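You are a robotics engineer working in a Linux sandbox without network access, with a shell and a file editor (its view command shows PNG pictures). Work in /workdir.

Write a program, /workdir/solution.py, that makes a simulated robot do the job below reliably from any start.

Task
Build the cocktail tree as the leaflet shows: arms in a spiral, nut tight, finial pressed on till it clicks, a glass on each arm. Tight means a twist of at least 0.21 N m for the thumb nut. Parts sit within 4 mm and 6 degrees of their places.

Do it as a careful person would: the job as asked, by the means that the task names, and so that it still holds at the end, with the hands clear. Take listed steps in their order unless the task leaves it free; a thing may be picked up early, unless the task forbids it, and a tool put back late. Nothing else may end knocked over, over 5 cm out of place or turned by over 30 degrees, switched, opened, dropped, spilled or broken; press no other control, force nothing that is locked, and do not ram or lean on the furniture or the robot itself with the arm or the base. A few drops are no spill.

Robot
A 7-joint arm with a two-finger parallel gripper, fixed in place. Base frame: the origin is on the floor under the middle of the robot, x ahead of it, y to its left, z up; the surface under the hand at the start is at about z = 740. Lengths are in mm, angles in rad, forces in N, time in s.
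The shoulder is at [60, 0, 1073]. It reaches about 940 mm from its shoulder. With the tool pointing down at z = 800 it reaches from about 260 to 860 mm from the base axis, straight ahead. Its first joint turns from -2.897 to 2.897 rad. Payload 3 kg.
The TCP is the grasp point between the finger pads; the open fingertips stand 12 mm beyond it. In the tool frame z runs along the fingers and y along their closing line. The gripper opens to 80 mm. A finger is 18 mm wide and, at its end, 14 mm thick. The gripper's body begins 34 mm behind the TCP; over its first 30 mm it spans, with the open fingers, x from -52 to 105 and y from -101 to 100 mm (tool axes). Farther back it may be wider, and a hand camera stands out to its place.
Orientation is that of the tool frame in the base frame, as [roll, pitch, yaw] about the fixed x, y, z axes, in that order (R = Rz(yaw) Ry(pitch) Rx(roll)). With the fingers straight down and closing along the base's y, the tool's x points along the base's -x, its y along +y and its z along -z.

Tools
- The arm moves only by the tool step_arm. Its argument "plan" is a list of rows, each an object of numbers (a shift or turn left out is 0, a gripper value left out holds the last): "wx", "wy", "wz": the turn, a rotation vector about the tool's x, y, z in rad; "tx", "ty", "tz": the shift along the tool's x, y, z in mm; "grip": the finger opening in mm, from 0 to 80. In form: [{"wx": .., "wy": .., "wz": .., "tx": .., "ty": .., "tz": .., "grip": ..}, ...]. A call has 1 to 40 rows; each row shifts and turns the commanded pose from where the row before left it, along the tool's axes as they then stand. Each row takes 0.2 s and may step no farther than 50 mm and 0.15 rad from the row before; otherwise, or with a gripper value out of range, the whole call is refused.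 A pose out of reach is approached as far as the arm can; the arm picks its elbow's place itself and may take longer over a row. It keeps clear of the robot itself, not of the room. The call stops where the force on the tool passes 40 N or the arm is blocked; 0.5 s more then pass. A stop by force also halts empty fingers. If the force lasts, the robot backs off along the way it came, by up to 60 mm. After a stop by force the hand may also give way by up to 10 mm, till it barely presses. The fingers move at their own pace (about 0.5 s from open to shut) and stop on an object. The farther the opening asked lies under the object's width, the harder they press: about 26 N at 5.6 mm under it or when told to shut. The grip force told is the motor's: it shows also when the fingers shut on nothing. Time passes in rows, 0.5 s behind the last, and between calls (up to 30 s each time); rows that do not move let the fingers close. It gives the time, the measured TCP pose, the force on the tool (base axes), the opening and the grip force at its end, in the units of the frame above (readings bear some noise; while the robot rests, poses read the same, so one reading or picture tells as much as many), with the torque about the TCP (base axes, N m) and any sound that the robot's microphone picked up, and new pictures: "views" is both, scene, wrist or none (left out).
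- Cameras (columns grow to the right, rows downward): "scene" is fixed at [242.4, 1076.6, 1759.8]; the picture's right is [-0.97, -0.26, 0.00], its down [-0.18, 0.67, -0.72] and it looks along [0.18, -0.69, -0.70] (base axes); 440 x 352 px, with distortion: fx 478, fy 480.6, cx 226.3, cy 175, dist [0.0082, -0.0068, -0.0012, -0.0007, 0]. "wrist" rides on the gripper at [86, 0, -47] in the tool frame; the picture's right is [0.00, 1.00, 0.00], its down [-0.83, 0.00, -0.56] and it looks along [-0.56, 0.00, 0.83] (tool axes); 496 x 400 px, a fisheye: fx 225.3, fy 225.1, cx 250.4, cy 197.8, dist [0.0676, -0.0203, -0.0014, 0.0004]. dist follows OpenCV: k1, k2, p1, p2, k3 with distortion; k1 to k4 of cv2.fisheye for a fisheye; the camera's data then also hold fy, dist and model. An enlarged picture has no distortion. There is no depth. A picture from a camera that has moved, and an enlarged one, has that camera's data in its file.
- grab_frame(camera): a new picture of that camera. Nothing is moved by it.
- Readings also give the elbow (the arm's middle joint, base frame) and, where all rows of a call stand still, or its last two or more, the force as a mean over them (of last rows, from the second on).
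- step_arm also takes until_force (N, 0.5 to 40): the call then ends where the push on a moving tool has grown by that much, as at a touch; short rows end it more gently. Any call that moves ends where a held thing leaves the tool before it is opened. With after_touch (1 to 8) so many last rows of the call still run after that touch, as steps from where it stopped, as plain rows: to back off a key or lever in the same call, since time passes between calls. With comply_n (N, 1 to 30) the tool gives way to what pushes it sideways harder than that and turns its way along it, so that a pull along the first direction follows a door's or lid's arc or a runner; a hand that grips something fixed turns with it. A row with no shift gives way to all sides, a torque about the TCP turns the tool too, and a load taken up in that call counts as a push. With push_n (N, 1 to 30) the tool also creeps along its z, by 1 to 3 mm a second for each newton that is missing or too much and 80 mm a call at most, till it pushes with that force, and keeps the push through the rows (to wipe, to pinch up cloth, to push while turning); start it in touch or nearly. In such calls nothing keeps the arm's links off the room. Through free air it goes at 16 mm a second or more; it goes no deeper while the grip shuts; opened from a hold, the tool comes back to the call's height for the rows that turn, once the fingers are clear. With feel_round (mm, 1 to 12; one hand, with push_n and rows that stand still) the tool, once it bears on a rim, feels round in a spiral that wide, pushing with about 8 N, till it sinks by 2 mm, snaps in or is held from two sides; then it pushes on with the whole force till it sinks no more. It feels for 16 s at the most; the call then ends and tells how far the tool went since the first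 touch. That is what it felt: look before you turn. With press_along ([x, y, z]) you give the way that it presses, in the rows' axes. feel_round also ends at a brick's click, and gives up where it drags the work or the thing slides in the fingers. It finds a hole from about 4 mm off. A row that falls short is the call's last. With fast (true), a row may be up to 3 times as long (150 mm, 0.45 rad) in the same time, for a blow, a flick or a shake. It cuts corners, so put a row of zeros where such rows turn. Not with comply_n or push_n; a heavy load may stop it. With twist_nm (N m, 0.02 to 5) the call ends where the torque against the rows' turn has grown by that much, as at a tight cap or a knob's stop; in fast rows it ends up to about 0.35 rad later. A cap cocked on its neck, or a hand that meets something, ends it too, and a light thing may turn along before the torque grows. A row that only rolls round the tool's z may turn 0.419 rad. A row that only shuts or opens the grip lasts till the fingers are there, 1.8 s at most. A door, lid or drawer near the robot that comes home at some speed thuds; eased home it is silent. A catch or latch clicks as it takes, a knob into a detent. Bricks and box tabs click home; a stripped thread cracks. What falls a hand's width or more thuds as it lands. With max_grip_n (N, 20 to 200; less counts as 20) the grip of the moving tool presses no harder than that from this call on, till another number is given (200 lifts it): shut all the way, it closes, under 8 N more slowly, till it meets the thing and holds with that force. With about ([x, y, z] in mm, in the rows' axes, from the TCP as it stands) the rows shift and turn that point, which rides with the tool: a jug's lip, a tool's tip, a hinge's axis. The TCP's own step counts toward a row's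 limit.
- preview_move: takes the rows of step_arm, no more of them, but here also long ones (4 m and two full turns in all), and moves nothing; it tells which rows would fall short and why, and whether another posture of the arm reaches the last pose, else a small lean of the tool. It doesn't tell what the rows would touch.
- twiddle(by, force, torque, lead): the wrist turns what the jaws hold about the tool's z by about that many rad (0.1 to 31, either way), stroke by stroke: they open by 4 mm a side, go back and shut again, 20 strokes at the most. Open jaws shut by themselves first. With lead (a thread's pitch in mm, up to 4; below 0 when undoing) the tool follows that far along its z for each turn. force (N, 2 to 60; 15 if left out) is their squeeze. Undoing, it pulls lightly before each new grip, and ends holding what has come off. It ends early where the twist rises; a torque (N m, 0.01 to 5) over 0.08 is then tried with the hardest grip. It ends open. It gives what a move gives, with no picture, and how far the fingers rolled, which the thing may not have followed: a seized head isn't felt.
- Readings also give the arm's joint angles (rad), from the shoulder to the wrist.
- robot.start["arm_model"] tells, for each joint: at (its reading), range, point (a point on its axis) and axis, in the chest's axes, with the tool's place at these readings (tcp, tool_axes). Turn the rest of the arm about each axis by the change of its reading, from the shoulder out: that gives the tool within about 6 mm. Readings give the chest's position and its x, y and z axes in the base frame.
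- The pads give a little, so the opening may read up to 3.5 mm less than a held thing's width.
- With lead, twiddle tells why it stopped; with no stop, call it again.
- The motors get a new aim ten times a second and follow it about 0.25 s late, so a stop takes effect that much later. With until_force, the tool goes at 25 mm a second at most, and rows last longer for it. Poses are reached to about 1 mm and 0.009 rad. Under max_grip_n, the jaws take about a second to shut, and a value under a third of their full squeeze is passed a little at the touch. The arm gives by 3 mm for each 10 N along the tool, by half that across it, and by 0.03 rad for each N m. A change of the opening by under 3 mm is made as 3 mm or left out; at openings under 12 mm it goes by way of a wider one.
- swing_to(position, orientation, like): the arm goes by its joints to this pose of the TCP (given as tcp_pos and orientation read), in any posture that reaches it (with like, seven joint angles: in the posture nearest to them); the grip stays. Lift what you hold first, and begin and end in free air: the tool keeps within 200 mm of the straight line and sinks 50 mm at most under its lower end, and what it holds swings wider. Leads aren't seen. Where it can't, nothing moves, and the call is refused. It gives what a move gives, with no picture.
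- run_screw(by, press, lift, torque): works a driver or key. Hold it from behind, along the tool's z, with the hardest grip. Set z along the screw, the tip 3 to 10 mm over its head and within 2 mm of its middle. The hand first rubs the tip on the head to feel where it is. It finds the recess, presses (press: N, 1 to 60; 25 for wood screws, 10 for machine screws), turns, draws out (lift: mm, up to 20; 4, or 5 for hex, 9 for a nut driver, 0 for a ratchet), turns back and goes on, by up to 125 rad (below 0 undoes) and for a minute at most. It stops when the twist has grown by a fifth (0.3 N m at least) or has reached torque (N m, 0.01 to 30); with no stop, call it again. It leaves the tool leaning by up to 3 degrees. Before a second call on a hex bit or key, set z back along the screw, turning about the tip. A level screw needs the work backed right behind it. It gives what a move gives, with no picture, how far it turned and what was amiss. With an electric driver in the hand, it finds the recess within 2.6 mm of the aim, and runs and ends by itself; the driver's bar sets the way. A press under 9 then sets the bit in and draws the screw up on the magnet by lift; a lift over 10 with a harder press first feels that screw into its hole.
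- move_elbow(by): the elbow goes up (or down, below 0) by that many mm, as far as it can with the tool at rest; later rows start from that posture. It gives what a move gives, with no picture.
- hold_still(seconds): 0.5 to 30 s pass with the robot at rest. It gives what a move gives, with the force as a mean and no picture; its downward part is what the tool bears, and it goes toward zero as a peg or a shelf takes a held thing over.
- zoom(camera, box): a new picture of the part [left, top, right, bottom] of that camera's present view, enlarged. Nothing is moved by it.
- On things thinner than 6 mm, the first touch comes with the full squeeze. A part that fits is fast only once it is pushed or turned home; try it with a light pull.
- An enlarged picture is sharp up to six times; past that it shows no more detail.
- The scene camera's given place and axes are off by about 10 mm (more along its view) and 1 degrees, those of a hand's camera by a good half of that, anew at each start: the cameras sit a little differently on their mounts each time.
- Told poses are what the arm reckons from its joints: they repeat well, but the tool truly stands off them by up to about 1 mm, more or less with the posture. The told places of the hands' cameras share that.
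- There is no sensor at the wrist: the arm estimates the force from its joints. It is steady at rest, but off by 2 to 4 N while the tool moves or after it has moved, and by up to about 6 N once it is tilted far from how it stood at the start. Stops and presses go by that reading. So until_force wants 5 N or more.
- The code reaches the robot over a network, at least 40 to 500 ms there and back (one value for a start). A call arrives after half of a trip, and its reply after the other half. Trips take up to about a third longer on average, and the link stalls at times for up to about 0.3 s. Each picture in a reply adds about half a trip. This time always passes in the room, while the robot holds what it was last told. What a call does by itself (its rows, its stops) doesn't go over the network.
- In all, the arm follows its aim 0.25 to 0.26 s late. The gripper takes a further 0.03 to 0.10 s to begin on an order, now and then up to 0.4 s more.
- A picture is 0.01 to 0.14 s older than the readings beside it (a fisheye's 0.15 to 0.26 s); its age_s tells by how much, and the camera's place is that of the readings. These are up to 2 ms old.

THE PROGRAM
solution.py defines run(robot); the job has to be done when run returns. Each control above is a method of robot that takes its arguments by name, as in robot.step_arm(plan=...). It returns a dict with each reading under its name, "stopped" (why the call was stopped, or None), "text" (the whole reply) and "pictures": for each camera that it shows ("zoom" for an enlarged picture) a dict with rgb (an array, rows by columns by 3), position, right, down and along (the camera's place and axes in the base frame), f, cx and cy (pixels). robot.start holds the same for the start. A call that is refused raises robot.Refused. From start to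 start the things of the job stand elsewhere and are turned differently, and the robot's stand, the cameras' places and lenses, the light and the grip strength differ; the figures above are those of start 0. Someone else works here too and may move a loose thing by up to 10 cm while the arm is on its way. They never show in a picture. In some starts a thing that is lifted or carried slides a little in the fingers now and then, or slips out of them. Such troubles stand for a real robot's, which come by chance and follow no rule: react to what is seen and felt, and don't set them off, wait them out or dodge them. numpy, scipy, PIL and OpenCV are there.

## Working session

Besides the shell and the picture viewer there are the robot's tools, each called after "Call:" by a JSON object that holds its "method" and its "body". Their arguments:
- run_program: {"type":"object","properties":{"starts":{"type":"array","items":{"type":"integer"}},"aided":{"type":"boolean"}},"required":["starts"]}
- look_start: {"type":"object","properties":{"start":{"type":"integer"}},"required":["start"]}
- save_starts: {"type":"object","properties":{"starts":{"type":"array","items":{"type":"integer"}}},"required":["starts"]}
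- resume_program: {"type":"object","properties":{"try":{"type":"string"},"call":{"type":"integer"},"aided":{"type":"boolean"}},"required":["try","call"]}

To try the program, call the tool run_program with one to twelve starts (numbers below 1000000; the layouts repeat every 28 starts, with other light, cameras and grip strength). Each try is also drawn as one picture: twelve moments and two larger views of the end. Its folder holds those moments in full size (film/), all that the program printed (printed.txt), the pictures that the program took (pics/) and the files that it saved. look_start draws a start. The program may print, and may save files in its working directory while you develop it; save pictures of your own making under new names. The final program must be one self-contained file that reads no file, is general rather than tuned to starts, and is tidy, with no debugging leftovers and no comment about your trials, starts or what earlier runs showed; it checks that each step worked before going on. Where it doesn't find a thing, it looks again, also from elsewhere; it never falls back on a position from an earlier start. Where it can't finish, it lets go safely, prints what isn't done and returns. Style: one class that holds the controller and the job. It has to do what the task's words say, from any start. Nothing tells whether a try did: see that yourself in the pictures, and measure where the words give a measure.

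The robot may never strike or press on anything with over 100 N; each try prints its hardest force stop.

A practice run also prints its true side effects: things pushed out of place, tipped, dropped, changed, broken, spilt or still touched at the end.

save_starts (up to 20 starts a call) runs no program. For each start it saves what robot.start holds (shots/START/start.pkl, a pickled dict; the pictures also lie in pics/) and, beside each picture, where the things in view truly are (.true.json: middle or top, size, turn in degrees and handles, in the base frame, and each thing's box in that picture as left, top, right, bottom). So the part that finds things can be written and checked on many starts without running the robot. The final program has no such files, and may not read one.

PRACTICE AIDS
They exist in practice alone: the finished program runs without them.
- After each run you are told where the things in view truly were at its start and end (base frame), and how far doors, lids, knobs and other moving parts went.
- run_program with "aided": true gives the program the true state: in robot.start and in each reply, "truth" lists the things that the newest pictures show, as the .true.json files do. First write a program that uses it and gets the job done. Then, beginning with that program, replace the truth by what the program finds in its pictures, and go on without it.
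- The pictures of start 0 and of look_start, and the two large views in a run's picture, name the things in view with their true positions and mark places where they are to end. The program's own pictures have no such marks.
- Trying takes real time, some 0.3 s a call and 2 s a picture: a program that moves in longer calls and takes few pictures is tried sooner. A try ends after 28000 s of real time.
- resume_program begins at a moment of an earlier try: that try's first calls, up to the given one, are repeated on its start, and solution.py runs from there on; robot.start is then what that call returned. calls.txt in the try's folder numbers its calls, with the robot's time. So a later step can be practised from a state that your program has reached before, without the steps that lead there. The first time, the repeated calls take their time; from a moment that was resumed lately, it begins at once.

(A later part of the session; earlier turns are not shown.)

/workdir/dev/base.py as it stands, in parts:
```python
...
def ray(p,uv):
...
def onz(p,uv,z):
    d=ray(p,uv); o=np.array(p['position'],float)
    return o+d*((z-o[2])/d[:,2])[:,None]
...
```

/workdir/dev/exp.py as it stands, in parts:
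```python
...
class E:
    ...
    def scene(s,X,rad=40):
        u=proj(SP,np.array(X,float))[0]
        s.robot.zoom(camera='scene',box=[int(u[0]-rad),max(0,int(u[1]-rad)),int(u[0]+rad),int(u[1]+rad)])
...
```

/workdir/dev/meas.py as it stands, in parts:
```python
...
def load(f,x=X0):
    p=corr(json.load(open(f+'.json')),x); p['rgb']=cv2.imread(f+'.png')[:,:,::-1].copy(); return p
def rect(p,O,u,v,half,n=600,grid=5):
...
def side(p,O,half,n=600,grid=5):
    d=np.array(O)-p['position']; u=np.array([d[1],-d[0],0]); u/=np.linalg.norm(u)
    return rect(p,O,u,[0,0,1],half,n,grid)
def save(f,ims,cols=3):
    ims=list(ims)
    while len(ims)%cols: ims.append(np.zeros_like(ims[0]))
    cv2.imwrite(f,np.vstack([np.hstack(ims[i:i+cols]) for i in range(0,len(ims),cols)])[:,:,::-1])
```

View /workdir/v/a.png

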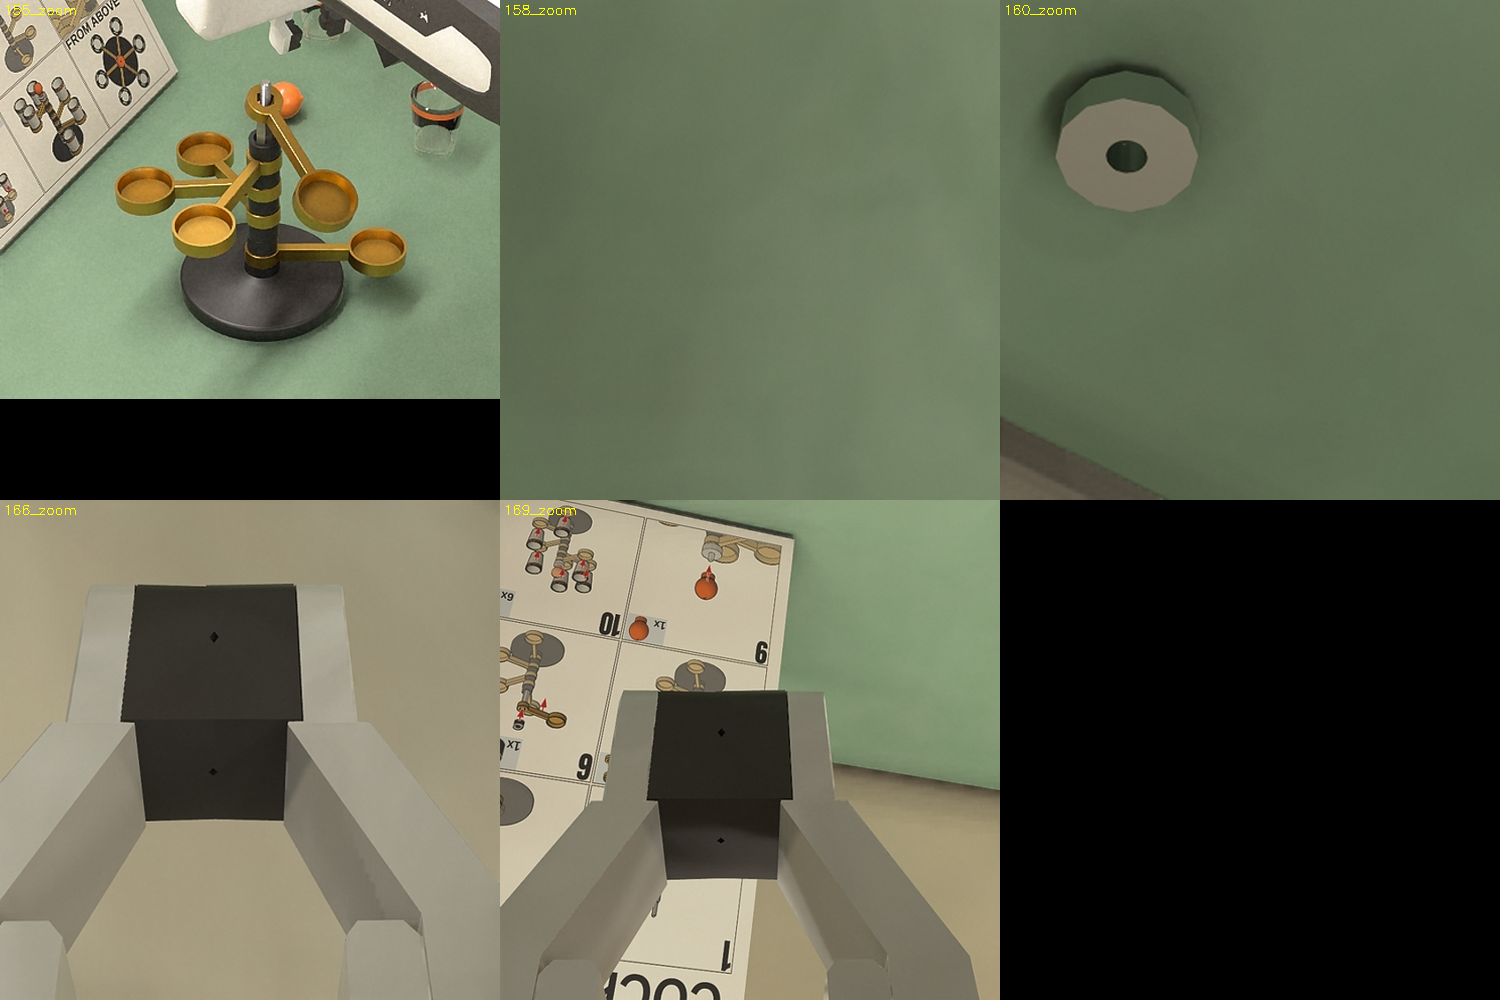

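```bash
cd /workdir; D=$(ls -d runs/* | tail -1); sed -n '1,36p' $D/printed.txt | cut -c1-220; grep -n "reach" $D/printed.txt | cut -c1-300
```

```text
go 1.0 [545.0, -65.9, 1020.4] F [-0.5, 1.5, -0.1] M [-0.31, -0.17, 0.12] gap 80.1 0.1  
go 3.5 [379.3, 87.8, 1019.8] F [0.6, 1.0, 0.1] M [-0.34, -0.21, 0.22] gap 30.2 0.1  
go 6.4 [380.2, 87.4, 775.1] F [0.1, 1.6, -0.1] M [-0.33, -0.22, -0.04] gap 30.2 0.1  
go 7.8 [379.6, 87.6, 755.5] F [-1.3, 1.6, 0.6] M [-0.17, -0.42, 0.02] gap 30.2 0.0  
grip 9.2 [379.6, 87.7, 755.7] F [-1.2, 1.5, 0.5] M [-0.16, -0.45, 0.04] gap 7.3 25.9  
go 12.3 [379.9, 87.6, 1020.2] F [0.5, 1.8, -1.1] M [-0.27, 0.0, 0.03] gap 7.3 25.9  
go 14.5 [453.6, -39.3, 1020.7] F [-0.8, 2.0, -0.7] M [-0.46, -0.47, -0.24] gap 7.0 25.7  
go 15.9 [453.5, -39.0, 960.3] F [0.7, 1.1, -1.3] M [-0.26, -0.16, 0.01] gap 7.0 26.2  
down 20.5 [453.3, -39.6, 869.1] F [0.3, 1.4, -0.3] M [-0.32, -0.18, -0.05] gap 0.0 19.9 stopped in row 19: the held thing left the tool; the commanded pose is now the measured one ['stopped in row 19: the held thing left
grip 21.9 [453.2, -39.8, 869.0] F [0.2, 1.7, -0.5] M [-0.32, -0.22, -0.09] gap 24.9 0.0  
go 23.7 [452.5, -40.0, 1020.5] F [0.3, 2.4, -1.9] M [-0.39, -0.07, 0.02] gap 24.9 0.1  
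go 25.0 [452.8, -39.9, 1020.3] F [0.5, 2.3, -1.7] M [-0.37, -0.06, 0.04] gap 24.9 0.0  
go 29.7 [330.9, -35.3, 1020.0] F [0.2, 0.4, -1.5] M [-0.27, -0.27, 0.01] gap 45.1 0.0  
go 32.0 [330.4, -35.7, 775.5] F [1.3, 1.4, 0.4] M [-0.23, -0.12, 0.1] gap 45.1 0.0  
go 33.6 [330.8, -35.4, 753.9] F [0.6, 0.7, -0.6] M [-0.35, 0.02, -0.12] gap 45.1 0.0  
grip 35.5 [330.8, -35.3, 754.0] F [0.8, 0.8, -0.8] M [-0.36, 0.03, -0.12] gap 22.4 25.7  
go 37.8 [330.1, -35.5, 1020.4] F [0.5, 0.9, -0.3] M [-0.22, -0.19, 0.08] gap 22.4 25.7  
go 40.8 [508.1, -24.7, 1020.8] F [-1.7, 0.0, -2.1] M [-0.1, -0.33, 0.05] gap 22.4 26.2  
go 42.2 [507.9, -24.5, 960.7] F [-0.5, 0.8, -0.3] M [-0.16, -0.23, 0.2] gap 22.4 25.9  
down 45.4 [507.4, -25.2, 908.1] F [-0.5, 1.0, -0.9] M [-0.07, -0.32, -0.1] gap 22.4 26.3  
grip 46.8 [507.5, -25.0, 908.2] F [-0.7, 1.2, -0.7] M [-0.1, -0.33, -0.06] gap 45.4 0.0  ['heard: thud']
go 48.4 [507.8, -24.5, 1021.4] F [0.5, 1.2, -2.5] M [-0.17, -0.07, 0.07] gap 45.4 0.1  
go 49.6 [507.4, -24.4, 1021.2] F [0.4, 1.4, -2.1] M [-0.17, -0.11, 0.1] gap 45.4 0.1  
go 52.4 [491.0, 309.4, 1020.4] F [-2.1, 0.9, -1.4] M [-0.21, -0.51, 0.06] gap 30.5 0.0  
go 54.6 [491.1, 309.6, 775.5] F [0.0, 1.5, -0.2] M [-0.18, -0.13, 0.13] gap 30.5 0.0  
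go 56.1 [491.4, 309.3, 755.8] F [-0.3, 0.6, -0.2] M [-0.19, -0.31, -0.07] gap 30.5 0.0  
grip 57.4 [491.4, 309.5, 755.3] F [-0.7, 0.4, 0.4] M [-0.2, -0.32, -0.03] gap 7.3 26.3  
go 59.1 [491.2, 309.6, 903.3] F [1.2, 1.7, -0.6] M [-0.25, -0.09, -0.02] gap 0.0 18.8 stopped in row 4: the held thing left the tool; the commanded pose is now the measured one ['stopped in row 4: the held thing left the
go 63.0 [493.7, -77.7, 1019.1] F [-0.5, 0.9, -1.1] M [-0.32, -0.22, 0.04] gap 0.0 18.7  
go 65.2 [493.3, -79.2, 959.6] F [-0.9, 2.0, -0.3] M [-0.3, -0.39, -0.08] gap 0.0 17.9  
down 72.4 [492.9, -79.9, 804.9] F [0.5, 0.5, 0.3] M [-0.2, -0.01, 0.06] gap 0.0 18.3  
grip 73.8 [493.4, -79.8, 805.2] F [0.9, 1.1, 0.1] M [-0.31, 0.06, 0.02] gap 24.9 0.1  
go 75.8 [492.7, -79.9, 1018.7] F [1.1, 1.2, -1.2] M [-0.3, -0.02, -0.06] gap 24.9 0.1  
go 77.0 [492.9, -79.9, 1018.9] F [0.9, 1.5, -1.3] M [-0.3, -0.04, -0.08] gap 24.9 0.1  
go 82.0 [306.8, -77.5, 1018.8] F [-0.7, 1.7, -0.5] M [-0.34, -0.22, -0.06] gap 45.1 0.0  
go 84.3 [307.3, -76.6, 773.8] F [-0.8, 1.0, 0.5] M [-0.23, -0.39, 0.05] gap 45.1 0.0  
123:go 301.9 [438.0, -472.9, 1016.2] F [-0.3, 0.5, -0.2] M [-0.11, -0.25, -0.02] gap 60.2 0.0  ['out of reach, approached as far as the arm can: row 1 (row 1: joint 1 at its end (1 is at the shoulder); short by 33.0 mm and 0.0 rad)']
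```

```bash
cd /workdir; cat > t.py <<'E'
exec(open('dev/meas.py').read())
def tri(obs):
    A=np.zeros((3,3));b=np.zeros(3)
    for p,uv in obs:
        d=ray(p,[uv])[0]; M=np.eye(3)-np.outer(d,d); A+=M; b+=M@p['position']
    return np.linalg.solve(A,b)
np.set_printoptions(suppress=True,precision=1)
s=496/480
a=load('runs/004_start0/pics/016_zoom'); b=load('runs/004_start0/pics/006_zoom'); sc=load('runs/003_start0/pics/005_zoom',np.zeros(6)); z1=load('runs/003_start0/pics/001_zoom');z2=load('runs/003_start0/pics/002_zoom')
bl=onz(b,[[495-120*s,495-(1366-960)*s]],742)[0]; br=onz(z2,[[262,9]],742)[0]
print(bl,br,np.linalg.norm(bl-br))
u=(br-bl)/np.linalg.norm(br-bl)
d=ray(a,[[495-196*s,495-301*s]])[0]; t=((bl-a['position'])@u)/(d@u); tl=a['position']+t*d; print(tl,tl-bl)
L=lambda k:load('runs/005_start0/pics/'+k+'_zoom')
n=load('runs/009_start0/pics/160_zoom')
f=np.radians(-24)
save('v/a.png',[rect(n,[437,-525,754],[1,0,0],[0,1,0],20,grid=2),rect(L('036'),[547,-248,754.5],U_:=[np.cos(f),np.sin(f),0],[-np.sin(f),np.cos(f),0],30,grid=2),side(L('007'),[547,-248,754.5],30,grid=2),
 rect(L('041'),[647,-388,796],[1,0,0],[0,1,0],30,grid=2),side(L('041'),[647,-388,768],50),sc['rgb'][np.clip(np.arange(600)*440//600,0,350)][:,np.arange(600)*440//600]])
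E
python3 t.py
```

```text
[759.2 122.2 742. ] [ 650.4 -283.7  742. ] 420.2148709848089
[ 902.5   83.8 1002.8] [143.3 -38.4 260.8]
```

View /workdir/v/a.png

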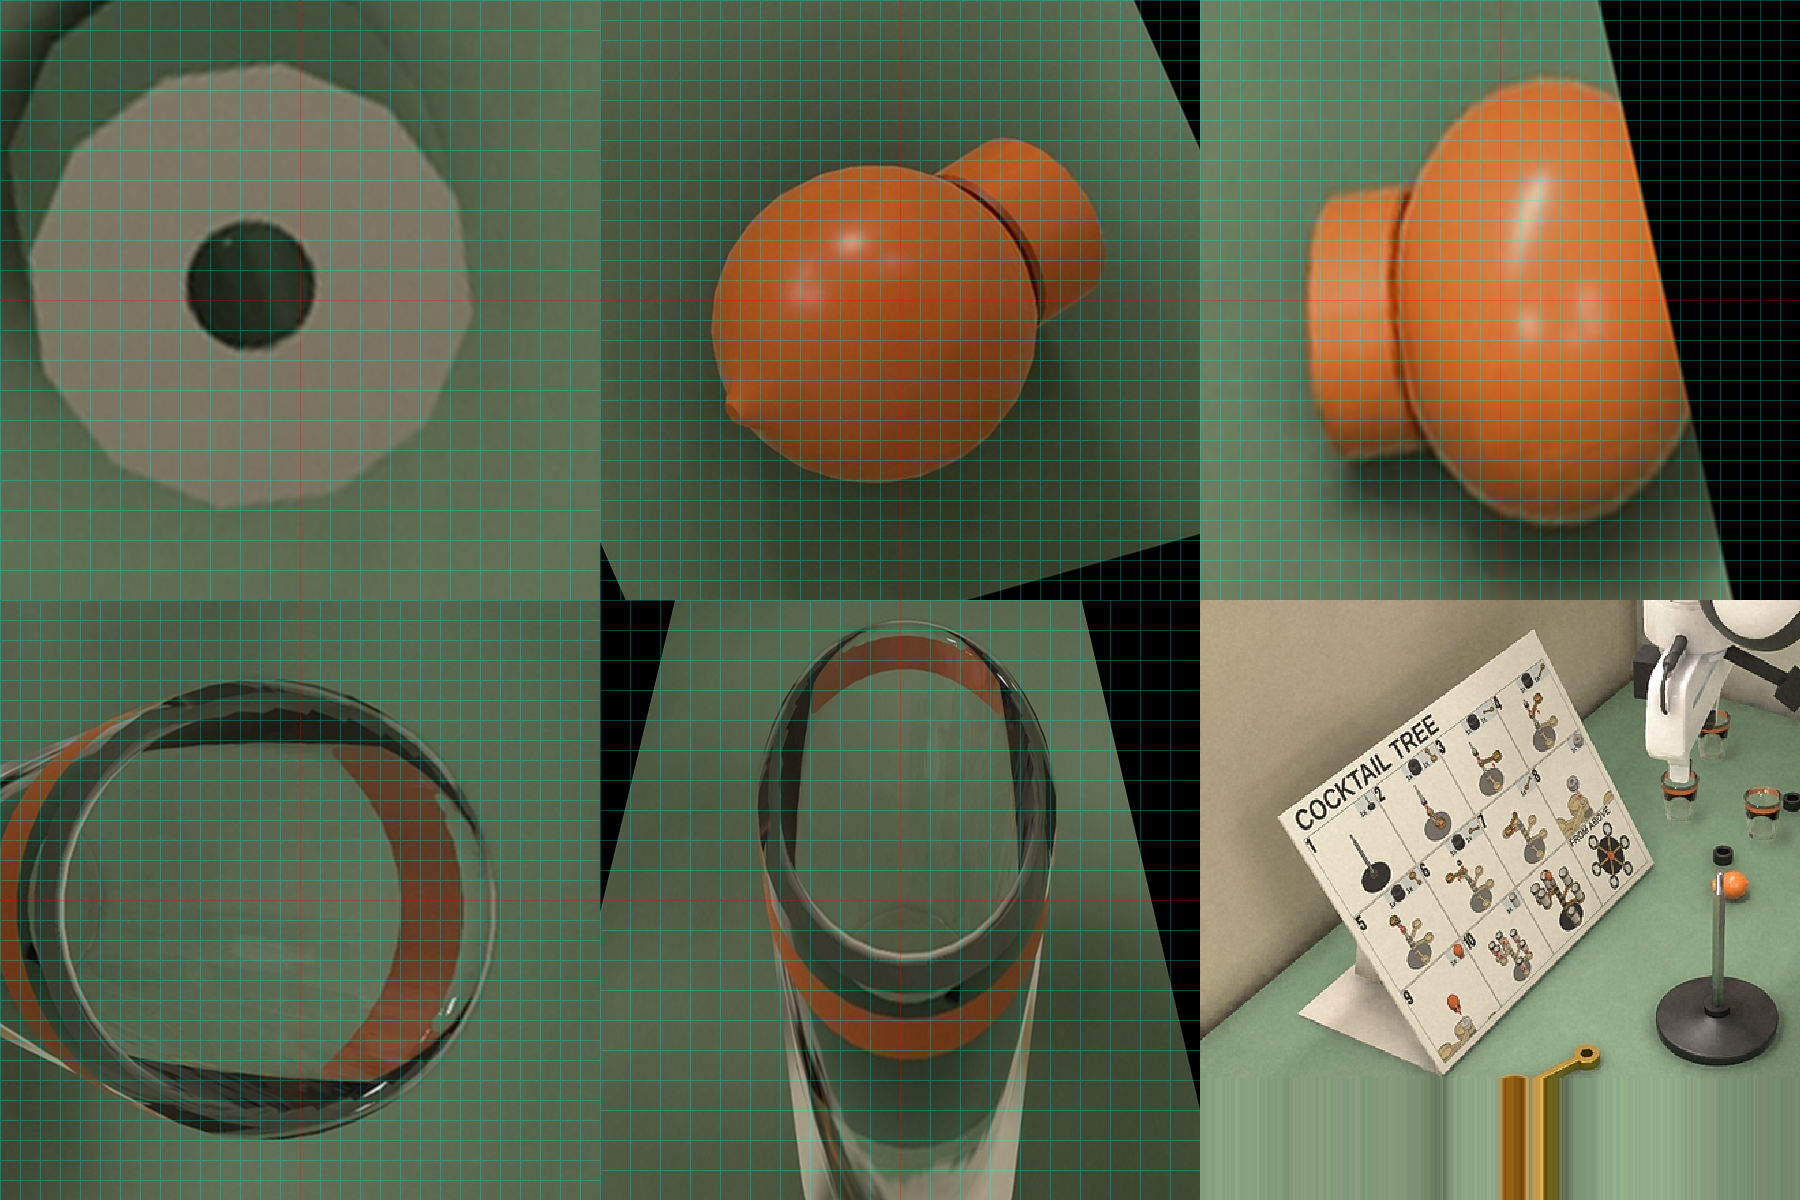

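```bash
cd /workdir; mkdir -p src; cat > src/a_geom.py <<'E'
"""Builds the cocktail tree with the hand camera as the only eye.

Lengths are in mm and angles in rad, in the base frame. A hand pose is a TCP
position, a yaw (the way the hand camera faces) and a tilt (above 0 the
fingers lean that way, below 0 they lean towards the camera).
"""
from types import SimpleNamespace as Record

import cv2
import numpy as np
from scipy import ndimage
from scipy.spatial.transform import Rotation

PI = np.pi
UP = np.array([0.0, 0.0, 1.0])
SHOULDER = np.array([60.0, 0.0, 1073.0])
TABLE = 740.0

# The kit. Heights on the tree are given above the table.
FOOT_RADIUS, FOOT_EDGE = 65.0, 8.0
POLE_FLATS, HEX_TOP, STUD_FOOT, STUD_TOP, STUD_RADIUS = 12.0, 166.0, 170.0, 198.0, 4.0
COLLAR_TOP = 28.0
ARM_HEIGHT, ARM_SPAN, HUB_RADIUS, CUP_RADIUS, BAR_HALF = 12.0, 90.0, 13.5, 23.0, 3.5
SPACER_HEIGHT, SPACER_RADIUS, SPACER_BORE = 14.0, 11.8, 7.3
NUT_HEIGHT, NUT_RADIUS, NUT_BORE = 14.0, 14.8, 4.3
GLASS_HEIGHT, GLASS_RADIUS = 56.0, 23.5
LEVELS = 6


# ---------------------------------------------------------------- geometry

def heading(angle):
    """The level unit vector at an angle, or an array of them."""
    return np.stack([np.cos(angle), np.sin(angle), np.zeros_like(angle, float)], axis=-1)


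def bearing(vector):
    return np.arctan2(vector[1], vector[0])


def wrap(angle, period=2 * PI):
    return (angle + period / 2) % period - period / 2


def at_height(point, z):
    return np.array([point[0], point[1], z], float)


def apart(a, b):
    """The level distance between points."""
    return np.linalg.norm(np.asarray(a)[..., :2] - np.asarray(b)[..., :2], axis=-1)


def turn(rotvec):
    return Rotation.from_rotvec(rotvec).as_matrix()


def hand_axes(yaw, tilt):
    return turn(yaw * UP) @ turn([0, -tilt, 0]) @ np.diag([-1.0, 1.0, -1.0])


def read_axes(reply):
    return Rotation.from_euler("xyz", reply["orientation"]).as_matrix()


# ------------------------------------------------------------------ camera

def picture_axes(picture):
    return Rotation.from_matrix(np.column_stack([picture[k] for k in ("right", "down", "along")])).as_matrix()


def fisheye_radius(angle, k):
    square = angle * angle
    return angle * (1 + square * (k[0] + square * (k[1] + square * (k[2] + square * k[3]))))


def project(view, points):
    """The pixels at which base-frame points show."""
    local = (points - view.eye) @ view.axes
    if view.dist is None:
        scale = 1 / np.maximum(local[..., 2], 1e-3)
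    else:
        off = np.maximum(np.hypot(local[..., 0], local[..., 1]), 1e-9)
        scale = fisheye_radius(np.minimum(np.arctan2(off, local[..., 2]), 1.5), view.dist) / off
    return local[..., :2] * scale[..., None] * view.focus + view.centre


def sample(image, pixels):
    """Image values at an array of pixels; NaN outside of the picture."""
    flat = pixels.reshape(-1, 2).astype(np.float32)
    count = len(flat)
    flat = np.concatenate([flat, np.zeros((-count % 1024, 2), np.float32)]).reshape(-1, 1024, 2)
    values = cv2.remap(image, flat, None, cv2.INTER_LINEAR, borderMode=cv2.BORDER_CONSTANT, borderValue=[np.nan] * 4)
    return values.reshape(-1, *image.shape[2:])[:count].reshape(pixels.shape[:-1] + image.shape[2:])


def behind_hand(view, points, slack=3.0):
    """Which points the fingers or the hand's body hide from the camera."""
    eye = (view.eye - view.tcp) @ view.tool
    ray = (points - view.eye) @ view.tool
    ray = np.where(np.abs(ray) < 1e-6, 1e-6, ray)
    half = view.gap / 2
    boxes = [([-22, -101, -100], [22, 101, -34])]
    for side in (-1, 1):
        for inner, outer, back, tip in ((0, 14, -8, 12), (10, 27, -34, -8)):
            across = sorted((side * (half + inner), side * (half + outer)))
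            boxes.append(([-9, across[0], back], [9, across[1], tip]))
    hidden = np.zeros(points.shape[:-1], bool)
    for low, high in boxes:
        a, b = (np.array(low) - slack - eye) / ray, (np.array(high) + slack - eye) / ray
        enter, leave = np.minimum(a, b).max(-1), np.maximum(a, b).min(-1)
        hidden |= (enter < leave) & (enter > 0) & (enter < 1)
    return hidden


def tints(rgb):
    """Redness and blueness against green, and brightness, all logarithmic."""
    level = np.log(rgb + 6.0)
    return np.stack([level[..., 0] - level[..., 1], level[..., 2] - level[..., 1], level[..., 1]], axis=-1)


def table_tint(rgb):
    tint = tints(cv2.blur(rgb.astype(np.float32), (5, 5))).reshape(-1, 3)
    greenness = -np.maximum(tint[:, 0], tint[:, 1])
    return np.median(tint[greenness > 0.6 * np.percentile(greenness, 97)], axis=0)


E
cat > src/b_fit.py <<'E'
# ---------------------------------------------------------------- outlines
# An outline gives the edges of a part that an eye sees, as rows of a point and
# the edge's direction there. All is in the part's frame: z up from its foot.

def ring(radius, z, x=0.0, count=48):
    angle = np.arange(count) * 2 * PI / count
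    return np.hstack([radius * heading(angle) + [x, 0, z], heading(angle + PI / 2)])


def line(a, b, count):
    a, b = np.array(a, float), np.array(b, float)
    points = a + (b - a) * ((np.arange(count) + 0.5) / count)[:, None]
    return np.hstack([points, np.tile((b - a) / np.linalg.norm(b - a), (count, 1))])


def polygon(radius, z, sides, first, count):
    corners = radius * heading(first + np.arange(sides + 1) * 2 * PI / sides) + z * UP
    return np.vstack([line(a, b, count) for a, b in zip(corners, corners[1:])])


def facing(edges, eye):
    """For the points of a ring or polygon, whether the wall there faces the eye."""
    return np.sum(np.cross(edges[:, 3:], UP) * (eye - edges[:, :3]), axis=1) > 0


def flanks(profile, eye, count, x=0.0):
    """The two side silhouettes of a turned shape, given as (radius, z) pairs."""
    eye = eye - [x, 0, 0]
    edges = [np.zeros((0, 6))]
    for (r0, z0), (r1, z1) in zip(profile, profile[1:]):
        cosine = (r0 + (r1 - r0) / (z1 - z0) * (eye[2] - z0)) / max(np.hypot(eye[0], eye[1]), 1e-6)
        if abs(cosine) < 0.95:
            for side in (-1, 1):
                out = heading(bearing(eye) + side * np.arccos(cosine))
                edges.append(line(r0 * out + [x, 0, z0], r1 * out + [x, 0, z1], count))
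    return np.vstack(edges)


def foot_outline(eye):
    rim = ring(FOOT_RADIUS, FOOT_EDGE, count=90)
    return rim[~facing(rim, eye)]


def stud_outline(eye, bare=22.0):
    return np.vstack([ring(STUD_RADIUS - 1, STUD_TOP, count=20),
                      flanks([(STUD_RADIUS, STUD_TOP - bare), (STUD_RADIUS, STUD_TOP - 2)], eye, 14)])


def hexagon_outline(eye):
    corner = POLE_FLATS / np.sqrt(3)
    edges = polygon(corner, HEX_TOP, 6, PI / 6, 6)
    stud = np.linspace(STUD_FOOT, STUD_TOP, 15)[:, None, None] * UP
    sight = eye - edges[:, :3]
    crossing = edges[:, :3] + sight * ((stud[..., 2] - HEX_TOP) / sight[:, 2])[..., None]
    return edges[(apart(crossing, stud) > STUD_RADIUS + 0.5).all(0)]


# ------------------------------------------------------------ edge fitting

def posed(origin, axes, change):
    """A pose shifted along and turned about its own axes by six numbers, or by rows of six."""
    change = np.asarray(change, float)
    return origin + change[..., :3] @ axes.T, axes @ turn(change[..., 3:])


def seen_edges(view, outline, origin, axes):
    edges = outline((view.eye - origin) @ axes)
    return edges[~behind_hand(view, origin + edges[:, :3] @ axes.T, 0.0)]


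def edge_pixels(view, edges, origin, axes):
    """Pixels and normals in the picture of edges at a pose, or at a stack of poses."""
    axes = np.swapaxes(axes, -1, -2)
    points = origin[..., None, :] + edges[:, :3] @ axes
    pixels = project(view, points)
    along = project(view, points + 0.1 * edges[:, 3:] @ axes) - pixels
    along /= np.linalg.norm(along, axis=-1, keepdims=True) + 1e-9
    return pixels, along[..., ::-1] * [1, -1]


def pixels_per_mm(view, point):
    return np.linalg.norm(np.diff(project(view, np.array([point, point + view.axes[:, 0]])), axis=0))


def edge_scores(view, edges, origins, axes, blur):
    """How well the edges lie on contrast at each of many poses, from 0 to 1."""
    sigma = max(1.0, blur * pixels_per_mm(view, origins[0] + axes[0] @ edges[:, :3].mean(0)))
    tone = cv2.GaussianBlur(view.tone, (0, 0), sigma)
    pixels, normals = edge_pixels(view, edges, origins, axes)
    steps = [sample(cv2.Sobel(tone, cv2.CV_32F, *order) * (sigma / 3), pixels) for order in ((1, 0), (0, 1))]
    across = np.linalg.norm(steps[0] * normals[..., :1] + steps[1] * normals[..., 1:], axis=-1)
    along = np.linalg.norm(steps[0] * normals[..., 1:] - steps[1] * normals[..., :1], axis=-1)
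    return np.nan_to_num((across - along).clip(0) / (across + 0.8)).mean(-1)


def nearest_contrast(view, pixels, normals, reach):
    """Along each normal, the offset in pixels and the strength of the likeliest edge."""
    steps = np.arange(-np.ceil(reach) - 2, np.ceil(reach) + 3)
    tone = sample(view.tone, pixels[:, None] + steps[:, None] * normals[:, None])
    slope = np.nan_to_num(np.linalg.norm(tone[:, 2:] - tone[:, :-2], axis=-1))
    left, middle, right = slope[:, :-2], slope[:, 1:-1], slope[:, 2:]
    merit = np.sqrt(middle) * ((middle >= left) & (middle > right)) * np.exp(-0.5 * (steps[2:-2] / reach) ** 2)
    rows, best = np.arange(len(pixels)), merit.argmax(1)
    left, middle, right = left[rows, best], middle[rows, best], right[rows, best]
    shift = 0.5 * (right - left) / np.maximum(2 * middle - left - right, 1e-6)
    return steps[2:-2][best] + shift.clip(-0.5, 0.5), middle * (merit[rows, best] > 0)


def fit_edges(scene, start, spread, reaches):
    """Fits numbers so that outlines lie on edges in pictures.

    scene(numbers) lists (view, outline, origin, axes). The numbers are expected within
    spread of 0, and edges are sought within each of the reaches in turn. Gives the
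    numbers and, for each item of the scene, the share of its outline that was found.
    """
    numbers, spread = np.array(start, float), np.array(spread, float)
    for reach in reaches:
        items = scene(numbers)
        nudged = [scene(numbers + 1e-3 * row) for row in np.diag(spread)]
        slopes, misses, weights, scales = [], [], [], []
        for i, (view, outline, origin, axes) in enumerate(items):
            edges = seen_edges(view, outline, origin, axes)
            if len(edges) < 4:
                return numbers, np.zeros(len(items))
            scale = pixels_per_mm(view, origin + axes @ edges[:, :3].mean(0))
            pixels, normals = edge_pixels(view, edges, origin, axes)
            offset, strength = nearest_contrast(view, pixels, normals, max(reach * scale, 2.0))
            moved = [project(n[i][0], n[i][2] + edges[:, :3] @ n[i][3].T) - pixels for n in nudged]
            slopes.append(np.column_stack([np.sum(m * normals, axis=1) for m in moved]) * 1e3 / scale)
            misses.append(offset / scale)
            weights.append(strength ** 2 / (strength ** 2 + 0.09))
            scales.append(np.full(len(edges), max(reach / 3, 0.6 / scale)))
        bounds = np.cumsum([len(m) for m in misses])[:-1]
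        slopes, misses, weights, scales = map(np.concatenate, (slopes, misses, weights, scales))
        step = np.zeros(len(numbers))
        for width in (3, 2, 1, 1):
            weight = weights / (1 + ((misses - slopes @ step) / (width * scales)) ** 2) / (3 * scales) ** 2
            normal = slopes.T @ (slopes * weight[:, None]) + np.eye(len(numbers))
            step = np.linalg.solve(normal, slopes.T @ (weight * misses) - numbers / spread)
        numbers = numbers + step * spread
    found = weights * (np.abs(misses - slopes @ step) < 2 * scales)
    return numbers, np.array([part.mean() for part in np.split(found, bounds)])


def locate(views, outline, origin, axes, ranges, step=1.0, lever=25.0):
    """Finds a part near a pose: a grid search, then a fit.

    ranges tells how far the part may be shifted along and turned about its own axes; those
    below a step are only fitted. Gives its origin, its axes and the share of edges found.
    """
    ranges = np.array(ranges, float)
    counts = np.floor(ranges / np.repeat([step, step / lever], 3)).astype(int)
    grid = np.stack(np.meshgrid(*[np.linspace(-r, r, 2 * n + 1) if n else [0.0]
                                  for r, n in zip(ranges, counts)], indexing="ij"), axis=-1).reshape(-1, 6)
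    scores = np.zeros(len(grid))
    for view in views:
        edges = seen_edges(view, outline, origin, axes)
        if len(edges) < 4:
            return Record(origin=origin, axes=axes, share=0.0)
        scores += edge_scores(view, edges, *posed(origin, axes, grid), 0.5 * step)
    fits = []
    for _ in range(3):
        start = grid[scores.argmax()]
        change, shares = fit_edges(lambda c: [(v, outline, *posed(origin, axes, c)) for v in views], start,
                                   np.maximum(ranges, 1e-5), [1.2 * step, 0.8 * step, 0.6, 0.45, 0.45])
        fits.append((shares.mean(), change))
        scores[np.abs((grid - start) * np.repeat([1, lever], 3)).max(1) < 1.6 * step] = -1
        if scores.max() <= 0:
            break
    share, change = max(fits, key=lambda fit: fit[0])
    origin, axes = posed(origin, axes, change)
    return Record(origin=origin, axes=axes, share=share)


E
cat > src/c_map.py <<'E'
# ------------------------------------------------------- the table from above

def plan_view(view, tint, z, cell=2.0, steepest=1.0):
    """Lays a picture onto the level plane at z; tints are told against the table's."""
    extent = (view.eye[2] - z) * np.tan(steepest)
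    ticks = np.arange(-extent, extent, cell)
    points = np.stack(np.broadcast_arrays(view.eye[0] + ticks[:, None], view.eye[1] + ticks, z), axis=-1)
    pixels = project(view, points)
    colour = tints(sample(view.rgb, pixels)) - tint
    seen = (np.isfinite(colour[..., 0]) & ~behind_hand(view, points) & (apart(points, view.eye) < extent)
            & (np.linalg.norm(pixels - view.centre, axis=-1) < 1.08 * view.focus[0]))
    red, blue, light = np.where(seen[..., None], colour, 0).transpose(2, 0, 1).astype(np.float32)
    green = seen & (np.abs(red) < 0.12) & (np.abs(blue) < 0.13) & (light > -1.3)
    smooth = [cv2.blur(a.astype(np.float32), (int(70 / cell),) * 2) for a in (light * green, green)]
    light = light - smooth[0] / (smooth[1] + 0.01)
    return Record(points=points, cell=cell, seen=seen, red=red, blue=blue, light=light, green=green)


def ring_mean(plan, layer, inner, outer):
    """The mean of a layer over the seen cells of a ring about each cell; 0 where few are seen."""
    ticks = np.arange(-int(outer / plan.cell), int(outer / plan.cell) + 1) * plan.cell
    radius = np.hypot(ticks[:, None], ticks)
    kernel = ((radius >= inner) & (radius <= outer)).astype(np.float32)
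    kernel /= kernel.sum()
    total, seen = (cv2.filter2D(a.astype(np.float32), -1, kernel, borderType=cv2.BORDER_CONSTANT)
                   for a in (layer * plan.seen, plan.seen))
    return total / np.maximum(seen, 0.7)


def peaks(plan, score, least, spacing):
    """The places and heights of a score's peaks, highest first."""
    score = cv2.GaussianBlur(score.astype(np.float32), (0, 0), 1.0)
    tops = np.argwhere((score > least) & (score == ndimage.maximum_filter(score, int(spacing / plan.cell))))
    found = []
    for i, j in sorted(tops, key=lambda top: -score[tuple(top)]):
        if all(apart(plan.points[i, j], place) > spacing for place, _ in found):
            found.append((plan.points[i, j], float(score[i, j])))
    return found


def spot_foot(view, tint):
    """Where a dark disc as large as the tree's foot shows on the table, or None."""
    plan = plan_view(view, tint, TABLE + FOOT_EDGE, 3.0, 1.05)
    dark = (plan.light < -0.15) & (plan.red > 0.1) & (plan.red < 0.6) & (plan.blue > 0.08)
    score = ring_mean(plan, dark, 0, 40) * ring_mean(plan, dark, 45, 62) * ring_mean(plan, plan.green, 68, 85)
    found = peaks(plan, score, 0.25, 100)
    return at_height(found[0][0], TABLE) if found else None


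E
cat > dev/tl.py <<'E'
import sys,glob,json,pickle,os
for _f in ('a_geom','b_fit','c_map'): exec(open(f'/workdir/src/{_f}.py').read())
np.set_printoptions(suppress=True,precision=2,linewidth=200)
MOUNT=np.array([86,0,-47.]); MAX=np.array([[0,1,0],[-.829,0,-.5592],[-.5592,0,.829]]).T
def mkview(p,gap=80,mount=np.zeros(6)):
    A=picture_axes(p); tool=A@MAX.T; o=np.array(p['position'],float)
    eye,axes=posed(o,A,mount)
    rgb=p['rgb'].astype(np.float32)
    return Record(eye=eye,axes=axes,told=(o,A),tool=tool,tcp=o-tool@MOUNT,gap=gap,rgb=rgb,tone=cv2.GaussianBlur(np.sqrt(rgb),(0,0),0.8),
       focus=np.array([p['f'],p.get('fy',p['f'])]),centre=np.array([p['cx'],p['cy']]),dist=p['dist'] if p.get('model')=='fisheye' else None)
def loadpic(f):
    p=json.load(open(f+'.json')); p['rgb']=cv2.imread(f+'.png')[:,:,::-1].copy(); return p
def save(f,ims,cols=3,size=None):
    ims=[np.nan_to_num(i).clip(0,255).astype(np.uint8) for i in ims]
    if size: ims=[cv2.resize(i,None,fx=size/max(i.shape[:2]),fy=size/max(i.shape[:2]),interpolation=cv2.INTER_AREA if size<max(i.shape[:2]) else cv2.INTER_LINEAR) for i in ims]
    H=max(i.shape[0] for i in ims); W=max(i.shape[1] for i in ims)
    ims=[np.pad(i,((0,H-i.shape[0]),(0,W-i.shape[1]),(0,0))) for i in ims]
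    while len(ims)%cols: ims.append(np.zeros_like(ims[0]))
    cv2.imwrite(f,np.vstack([np.hstack(ims[i:i+cols]) for i in range(0,len(ims),cols)])[:,:,::-1])
def draw(view,items,text='',crop=False,size=400):
    im=view.rgb.astype(np.uint8).copy(); P=[]
    for outline,o,A in items:
        e=seen_edges(view,outline,o,A); P.append(project(view,o+e[:,:3]@A.T))
    P=np.vstack(P) if P else np.zeros((0,2))
    k=size/max(im.shape[:2]); off=np.zeros(2)
    if crop and len(P):
        lo,hi=P.min(0),P.max(0); h=(hi-lo).max()*.65+5; off=(lo+hi)/2-h; k=size/2/h
    im=cv2.warpAffine(im,np.array([[k,0,-off[0]*k],[0,k,-off[1]*k]]),(size,size),flags=cv2.INTER_CUBIC)
    for p in (P-off)*k: cv2.circle(im,(int(p[0]*16),int(p[1]*16)),14,(0,255,255),-1,cv2.LINE_AA,4)
    cv2.putText(im,text,(3,14),0,.45,(255,255,0),1); return im
E
cat > t.py <<'E'
exec(open('dev/tl.py').read())
for s in range(20):
    d=pickle.load(open(f'shots/{s}/start.pkl','rb')); p=d['pictures']['wrist']; v=mkview(p); t=table_tint(p['rgb'])
    f=spot_foot(v,t); R=read_axes(d)
    print(s,t,f,None if f is None else int(apart(f,SHOULDER)),(p['position']-d['tcp_pos'])@R,(R.T@picture_axes(p))[:,2].round(4).tolist())
E
python3 t.py
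```

```text
0 [-0.13 -0.24  4.94] [509.82 -32.38 740.  ] 450 [ 86.09   0.09 -47.23] [-0.5615, -0.0005, 0.8275]
1 [-0.19 -0.16  4.92] [424.36 350.36 740.  ] 505 [ 85.9   -0.49 -47.2 ] [-0.5622, 0.0012, 0.827]
2 [-0.18 -0.17  4.91] [544.32  80.22 740.  ] 490 [ 86.     0.22 -47.  ] [-0.562, 0.0015, 0.8272]
3 [-0.13 -0.2   4.85] [ 530.4 -286.4  740. ] 550 [ 85.6    0.12 -47.1 ] [-0.5624, 0.0007, 0.8269]
4 [-0.13 -0.24  5.05] [428.3 345.6 740. ] 505 [ 85.4    0.26 -47.  ] [-0.5611, -0.0001, 0.8278]
5 [-0.19 -0.19  5.07] [427.8 438.7 740. ] 572 [ 85.8    0.03 -47.1 ] [-0.561, 0.0011, 0.8278]
6 [-0.19 -0.19  5.21] [478.    6.9 740. ] 418 [ 85.8   -0.17 -46.9 ] [-0.5622, 0.0014, 0.827]
7 [-0.13 -0.25  4.78] [476.86  21.06 740.  ] 417 [ 85.9    0.11 -47.4 ] [-0.5627, 0.0007, 0.8267]
8 [-0.13 -0.24  5.03] [466.11 351.91 740.  ] 537 [ 85.8   -0.04 -46.8 ] [-0.5616, -0.0, 0.8274]
9 [-0.22 -0.16  4.84] [504.17  44.17 740.  ] 446 [ 85.3   -0.18 -46.8 ] [-0.5633, 0.001, 0.8263]
10 [-0.13 -0.22  4.97] [374.3 434.  740. ] 535 [ 85.6   -0.14 -47.1 ] [-0.5623, -0.0016, 0.8269]
11 [-0.11 -0.26  4.99] [436.28 385.98 740.  ] 539 [ 85.7    0.17 -47.1 ] [-0.5629, 0.0007, 0.8265]
12 [-0.16 -0.19  4.9 ] [ 446.83 -329.97  740.  ] 508 [ 85.79   0.34 -47.16] [-0.5642, -0.003, 0.8256]
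13 [-0.12 -0.21  4.93] [476.25  11.15 740.  ] 416 [ 86.29   0.07 -47.03] [-0.564, -0.0007, 0.8258]
14 [-0.19 -0.16  4.98] [586.5 -32.2 740. ] 527 [ 85.5   -0.03 -46.8 ] [-0.5611, -0.0014, 0.8277]
15 [-0.16 -0.18  5.15] [471.6 343.  740. ] 535 [ 85.9   -0.18 -47.2 ] [-0.5621, -0.0004, 0.8271]
16 [-0.13 -0.19  4.95] [378.49 390.29 740.  ] 503 [ 85.7    0.18 -47.  ] [-0.564, -0.0011, 0.8258]
17 [-0.19 -0.15  4.98] [477.59 342.59 740.  ] 540 [ 85.6   -0.18 -46.8 ] [-0.5621, 0.0017, 0.827]
18 [-0.23 -0.13  5.05] [588.76 -20.64 740.  ] 529 [ 86.2   -0.28 -47.3 ] [-0.5625, 0.0005, 0.8268]
19 [-0.19 -0.2   5.1 ] [509.69  46.69 740.  ] 452 [ 85.61   0.39 -47.07] [-0.5599, -0.0, 0.8286]
```

```bash
cd /workdir; sed -i 's/^MOUNT=.*/MOUNT=np.array([85.8,0,-47.05]); MAX=np.array([[0,1,0],[-.82705,0,-.56213],[-.56213,0,.82705]]).T/' dev/tl.py
cat > src/e_ctl.py <<'E'
class CocktailTree:
    """The controller and the job."""

    def __init__(self, robot):
        self.robot = robot
        self.reply = robot.start
        self.lens = robot.start["pictures"]["wrist"]
        self.tint = table_tint(self.lens["rgb"])
        self.mount = np.zeros(6)
        joints = self.reply["joint angles"]
        self.yaw = joints[0] + joints[2] - joints[6]
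        self.adopt_pose()

    # ---------------------------------------------------------------- motion

    @property
    def tcp(self):
        return np.array(self.reply["tcp_pos"], float)

    @property
    def gap(self):
        return self.reply["finger_gap"]

    def call(self, control, **arguments):
        self.reply = getattr(self.robot, control)(**arguments)
        return self.reply

    def adopt_pose(self):
        """Takes the measured pose for the commanded one, as the arm does after a stop."""
        self.aim, self.axes = self.tcp, read_axes(self.reply)
        self.yaw += wrap(bearing(self.axes[:, 1]) - PI / 2 - self.yaw)
        self.tilt = np.arctan2(self.axes[:, 2] @ heading(self.yaw), -self.axes[2, 2])

    def rows_through(self, poses, step):
        """Rows that lead through (position, yaw, tilt) poses; the aim goes to the last."""
        rows = []
        for pose in poses:
            start = np.r_[self.aim, self.yaw, self.tilt]
            way = np.r_[pose] - start
            count = int(max(1, np.ceil(np.linalg.norm(way[:3]) / step), np.ceil(np.hypot(*way[3:]) / 0.13)))
            for i in range(1, count + 1):
                *position, self.yaw, self.tilt = start + way * i / count
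                axes = hand_axes(self.yaw, self.tilt)
                shift = (position - self.aim) @ self.axes
                spin = Rotation.from_matrix(self.axes.T @ axes).as_rotvec()
                rows.append(dict(zip(("tx", "ty", "tz", "wx", "wy", "wz"), map(float, (*shift, *spin)))))
                self.aim, self.axes = np.array(position), axes
        return rows

    def follow(self, poses, step=45.0, grip=None, **options):
        """Moves through the poses and tells whether the hand got to the last."""
        rows = self.rows_through(poses, step)
        if grip is not None:
            rows[0]["grip"] = float(grip)
        for first in range(0, len(rows), 40):
            reply = self.call("step_arm", plan=rows[first:first + 40], **options)
            if reply["stopped"] or "out of reach" in reply["text"]:
                self.adopt_pose()
                return False
        return True

    def move(self, position, yaw=None, tilt=None, **options):
        return self.follow([(position, self.yaw if yaw is None else yaw, self.tilt if tilt is None else tilt)], **options)

    def move_to_height(self, z, **options):
        return self.move(at_height(self.aim, z), **options)

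    def set_grip(self, opening):
        self.call("step_arm", plan=[{"grip": float(opening)}])

    def upright_elbow(self):
        """Brings the elbow back over the line to the hand if it has wandered aside."""
        joints = self.reply["joint angles"]
        azimuth = bearing(self.aim - SHOULDER)
        if abs(joints[2]) > 0.6 and -2.0 < self.yaw - azimuth < 3.55:
            like = [azimuth, joints[1], 0.0, joints[3], 0.0, joints[5], azimuth - self.yaw]
            try:
                self.call("swing_to", position=self.reply["tcp_pos"], orientation=self.reply["orientation"],
                          like=[float(angle) for angle in like])
            except self.robot.Refused:
                return
            self.adopt_pose()

    # ---------------------------------------------------------------- seeing

    def view_of(self, picture):
        told = np.array(picture["position"], float), picture_axes(picture)
        tool = told[1] @ CAMERA_AXES.T
        rgb = picture["rgb"].astype(np.float32)
        view = Record(told=told, tool=tool, tcp=told[0] - tool @ CAMERA_PLACE, gap=self.gap, rgb=rgb,
                      tone=cv2.GaussianBlur(np.sqrt(rgb), (0, 0), 0.8),
                      focus=np.array([picture["f"], picture.get("fy", picture["f"])]),
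                      centre=np.array([picture["cx"], picture["cy"]]),
                      dist=picture["dist"] if picture.get("model") == "fisheye" else None)
        return mounted(view, self.mount)

    def look(self):
        return self.view_of(self.robot.grab_frame(camera="wrist")["pictures"]["wrist"])

    def look_closely(self, *balls):
        """An enlarged picture that holds the balls, each a centre and a radius."""
        tool = read_axes(self.reply)
        lens = self.view_of(self.lens)
        lens.eye, lens.axes = posed(self.tcp + tool @ CAMERA_PLACE, tool @ CAMERA_AXES, self.mount)
        rim = np.vstack([lens.axes.T[:2], -lens.axes.T[:2]])
        pixels = project(lens, np.vstack([centre + radius * rim for centre, radius in balls]))
        size = np.array(lens.rgb.shape[1::-1])
        middle = (pixels.min(0) + pixels.max(0)) / 2
        half = np.clip(np.ptp(pixels, axis=0) / 2, 38, 150)
        middle = np.clip(middle, half, size - half)
        box = [int(edge) for edge in (*(middle - half), *(middle + half))]
        return self.view_of(self.robot.zoom(camera="wrist", box=box)["pictures"]["zoom"])

E
python3 - <<'E'
import re
f='/workdir/src/a_geom.py'; s=open(f).read()
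s=s.replace("TABLE = 740.0\n","""TABLE = 740.0
CAMERA_PLACE = np.array([85.8, 0.0, -47.05])
CAMERA_AXES = np.array([[0, 1, 0], [-0.82705, 0, -0.56213], [-0.56213, 0, 0.82705]]).T
""")
open(f,'w').write(s)
f='/workdir/src/b_fit.py'; s=open(f).read()
s=s.replace("def seen_edges(",'''def mounted(view, mount):
    """The view with the camera off its told place by the six numbers of mount."""
    eye, axes = posed(*view.told, mount)
    return Record(**{**vars(view), "eye": eye, "axes": axes})


def seen_edges(''')
open(f,'w').write(s)
E
cat > dev/collect.py <<'E'
import pickle
def run(robot):
    j=CocktailTree(robot); out={}
    def keep(name,v):
        d=dict(vars(v)); d['rgb']=v.rgb.astype(np.uint8); d.pop('tone'); out[name]=d
    foot=spot_foot(j.view_of(j.lens),j.tint); az=bearing(foot-SHOULDER); out['foot']=foot; out['tint']=j.tint
    j.move_to_height(max(1050,j.aim[2])); j.upright_elbow()
    for i,(dy,back,z,tilt) in enumerate([(-1.7,95,1010,0),(0,12,1000,0),(0,130,1060,0),(0,110,1010,.35),(1.7,95,1010,0),(1.7,60,1020,-.4),(2.6,10,1000,0)]):
        yaw=az+dy; R=hand_axes(yaw,tilt); p=at_height(foot-back*heading(yaw)-R@CAMERA_PLACE,z)
        j.move(p,yaw,tilt)
        keep(f'cal{i}',j.look_closely((foot+8*UP,80),(foot+190*UP,28)))
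        if i in (0,4): keep(f'wide{i}',j.look())
    j.move_to_height(1040)
    for i,(side,d) in enumerate([(1,380),(1,120),(-1,120),(-1,330)]):
        yaw=az+(1.57 if side>0 else -1.57)
        p=foot+side*d*heading(az+PI/2)-60*heading(az)
        if side<0: p=p-60*heading(az)*(d>200)
        j.move(at_height(p,1040),yaw,-.3); j.upright_elbow()
        keep(f'sur{i}',j.look())
    pickle.dump(out,open('data.pkl','wb'))
E
cat src/a_geom.py src/b_fit.py src/c_map.py src/e_ctl.py dev/collect.py > solution.py
```

```text
(no output)
```

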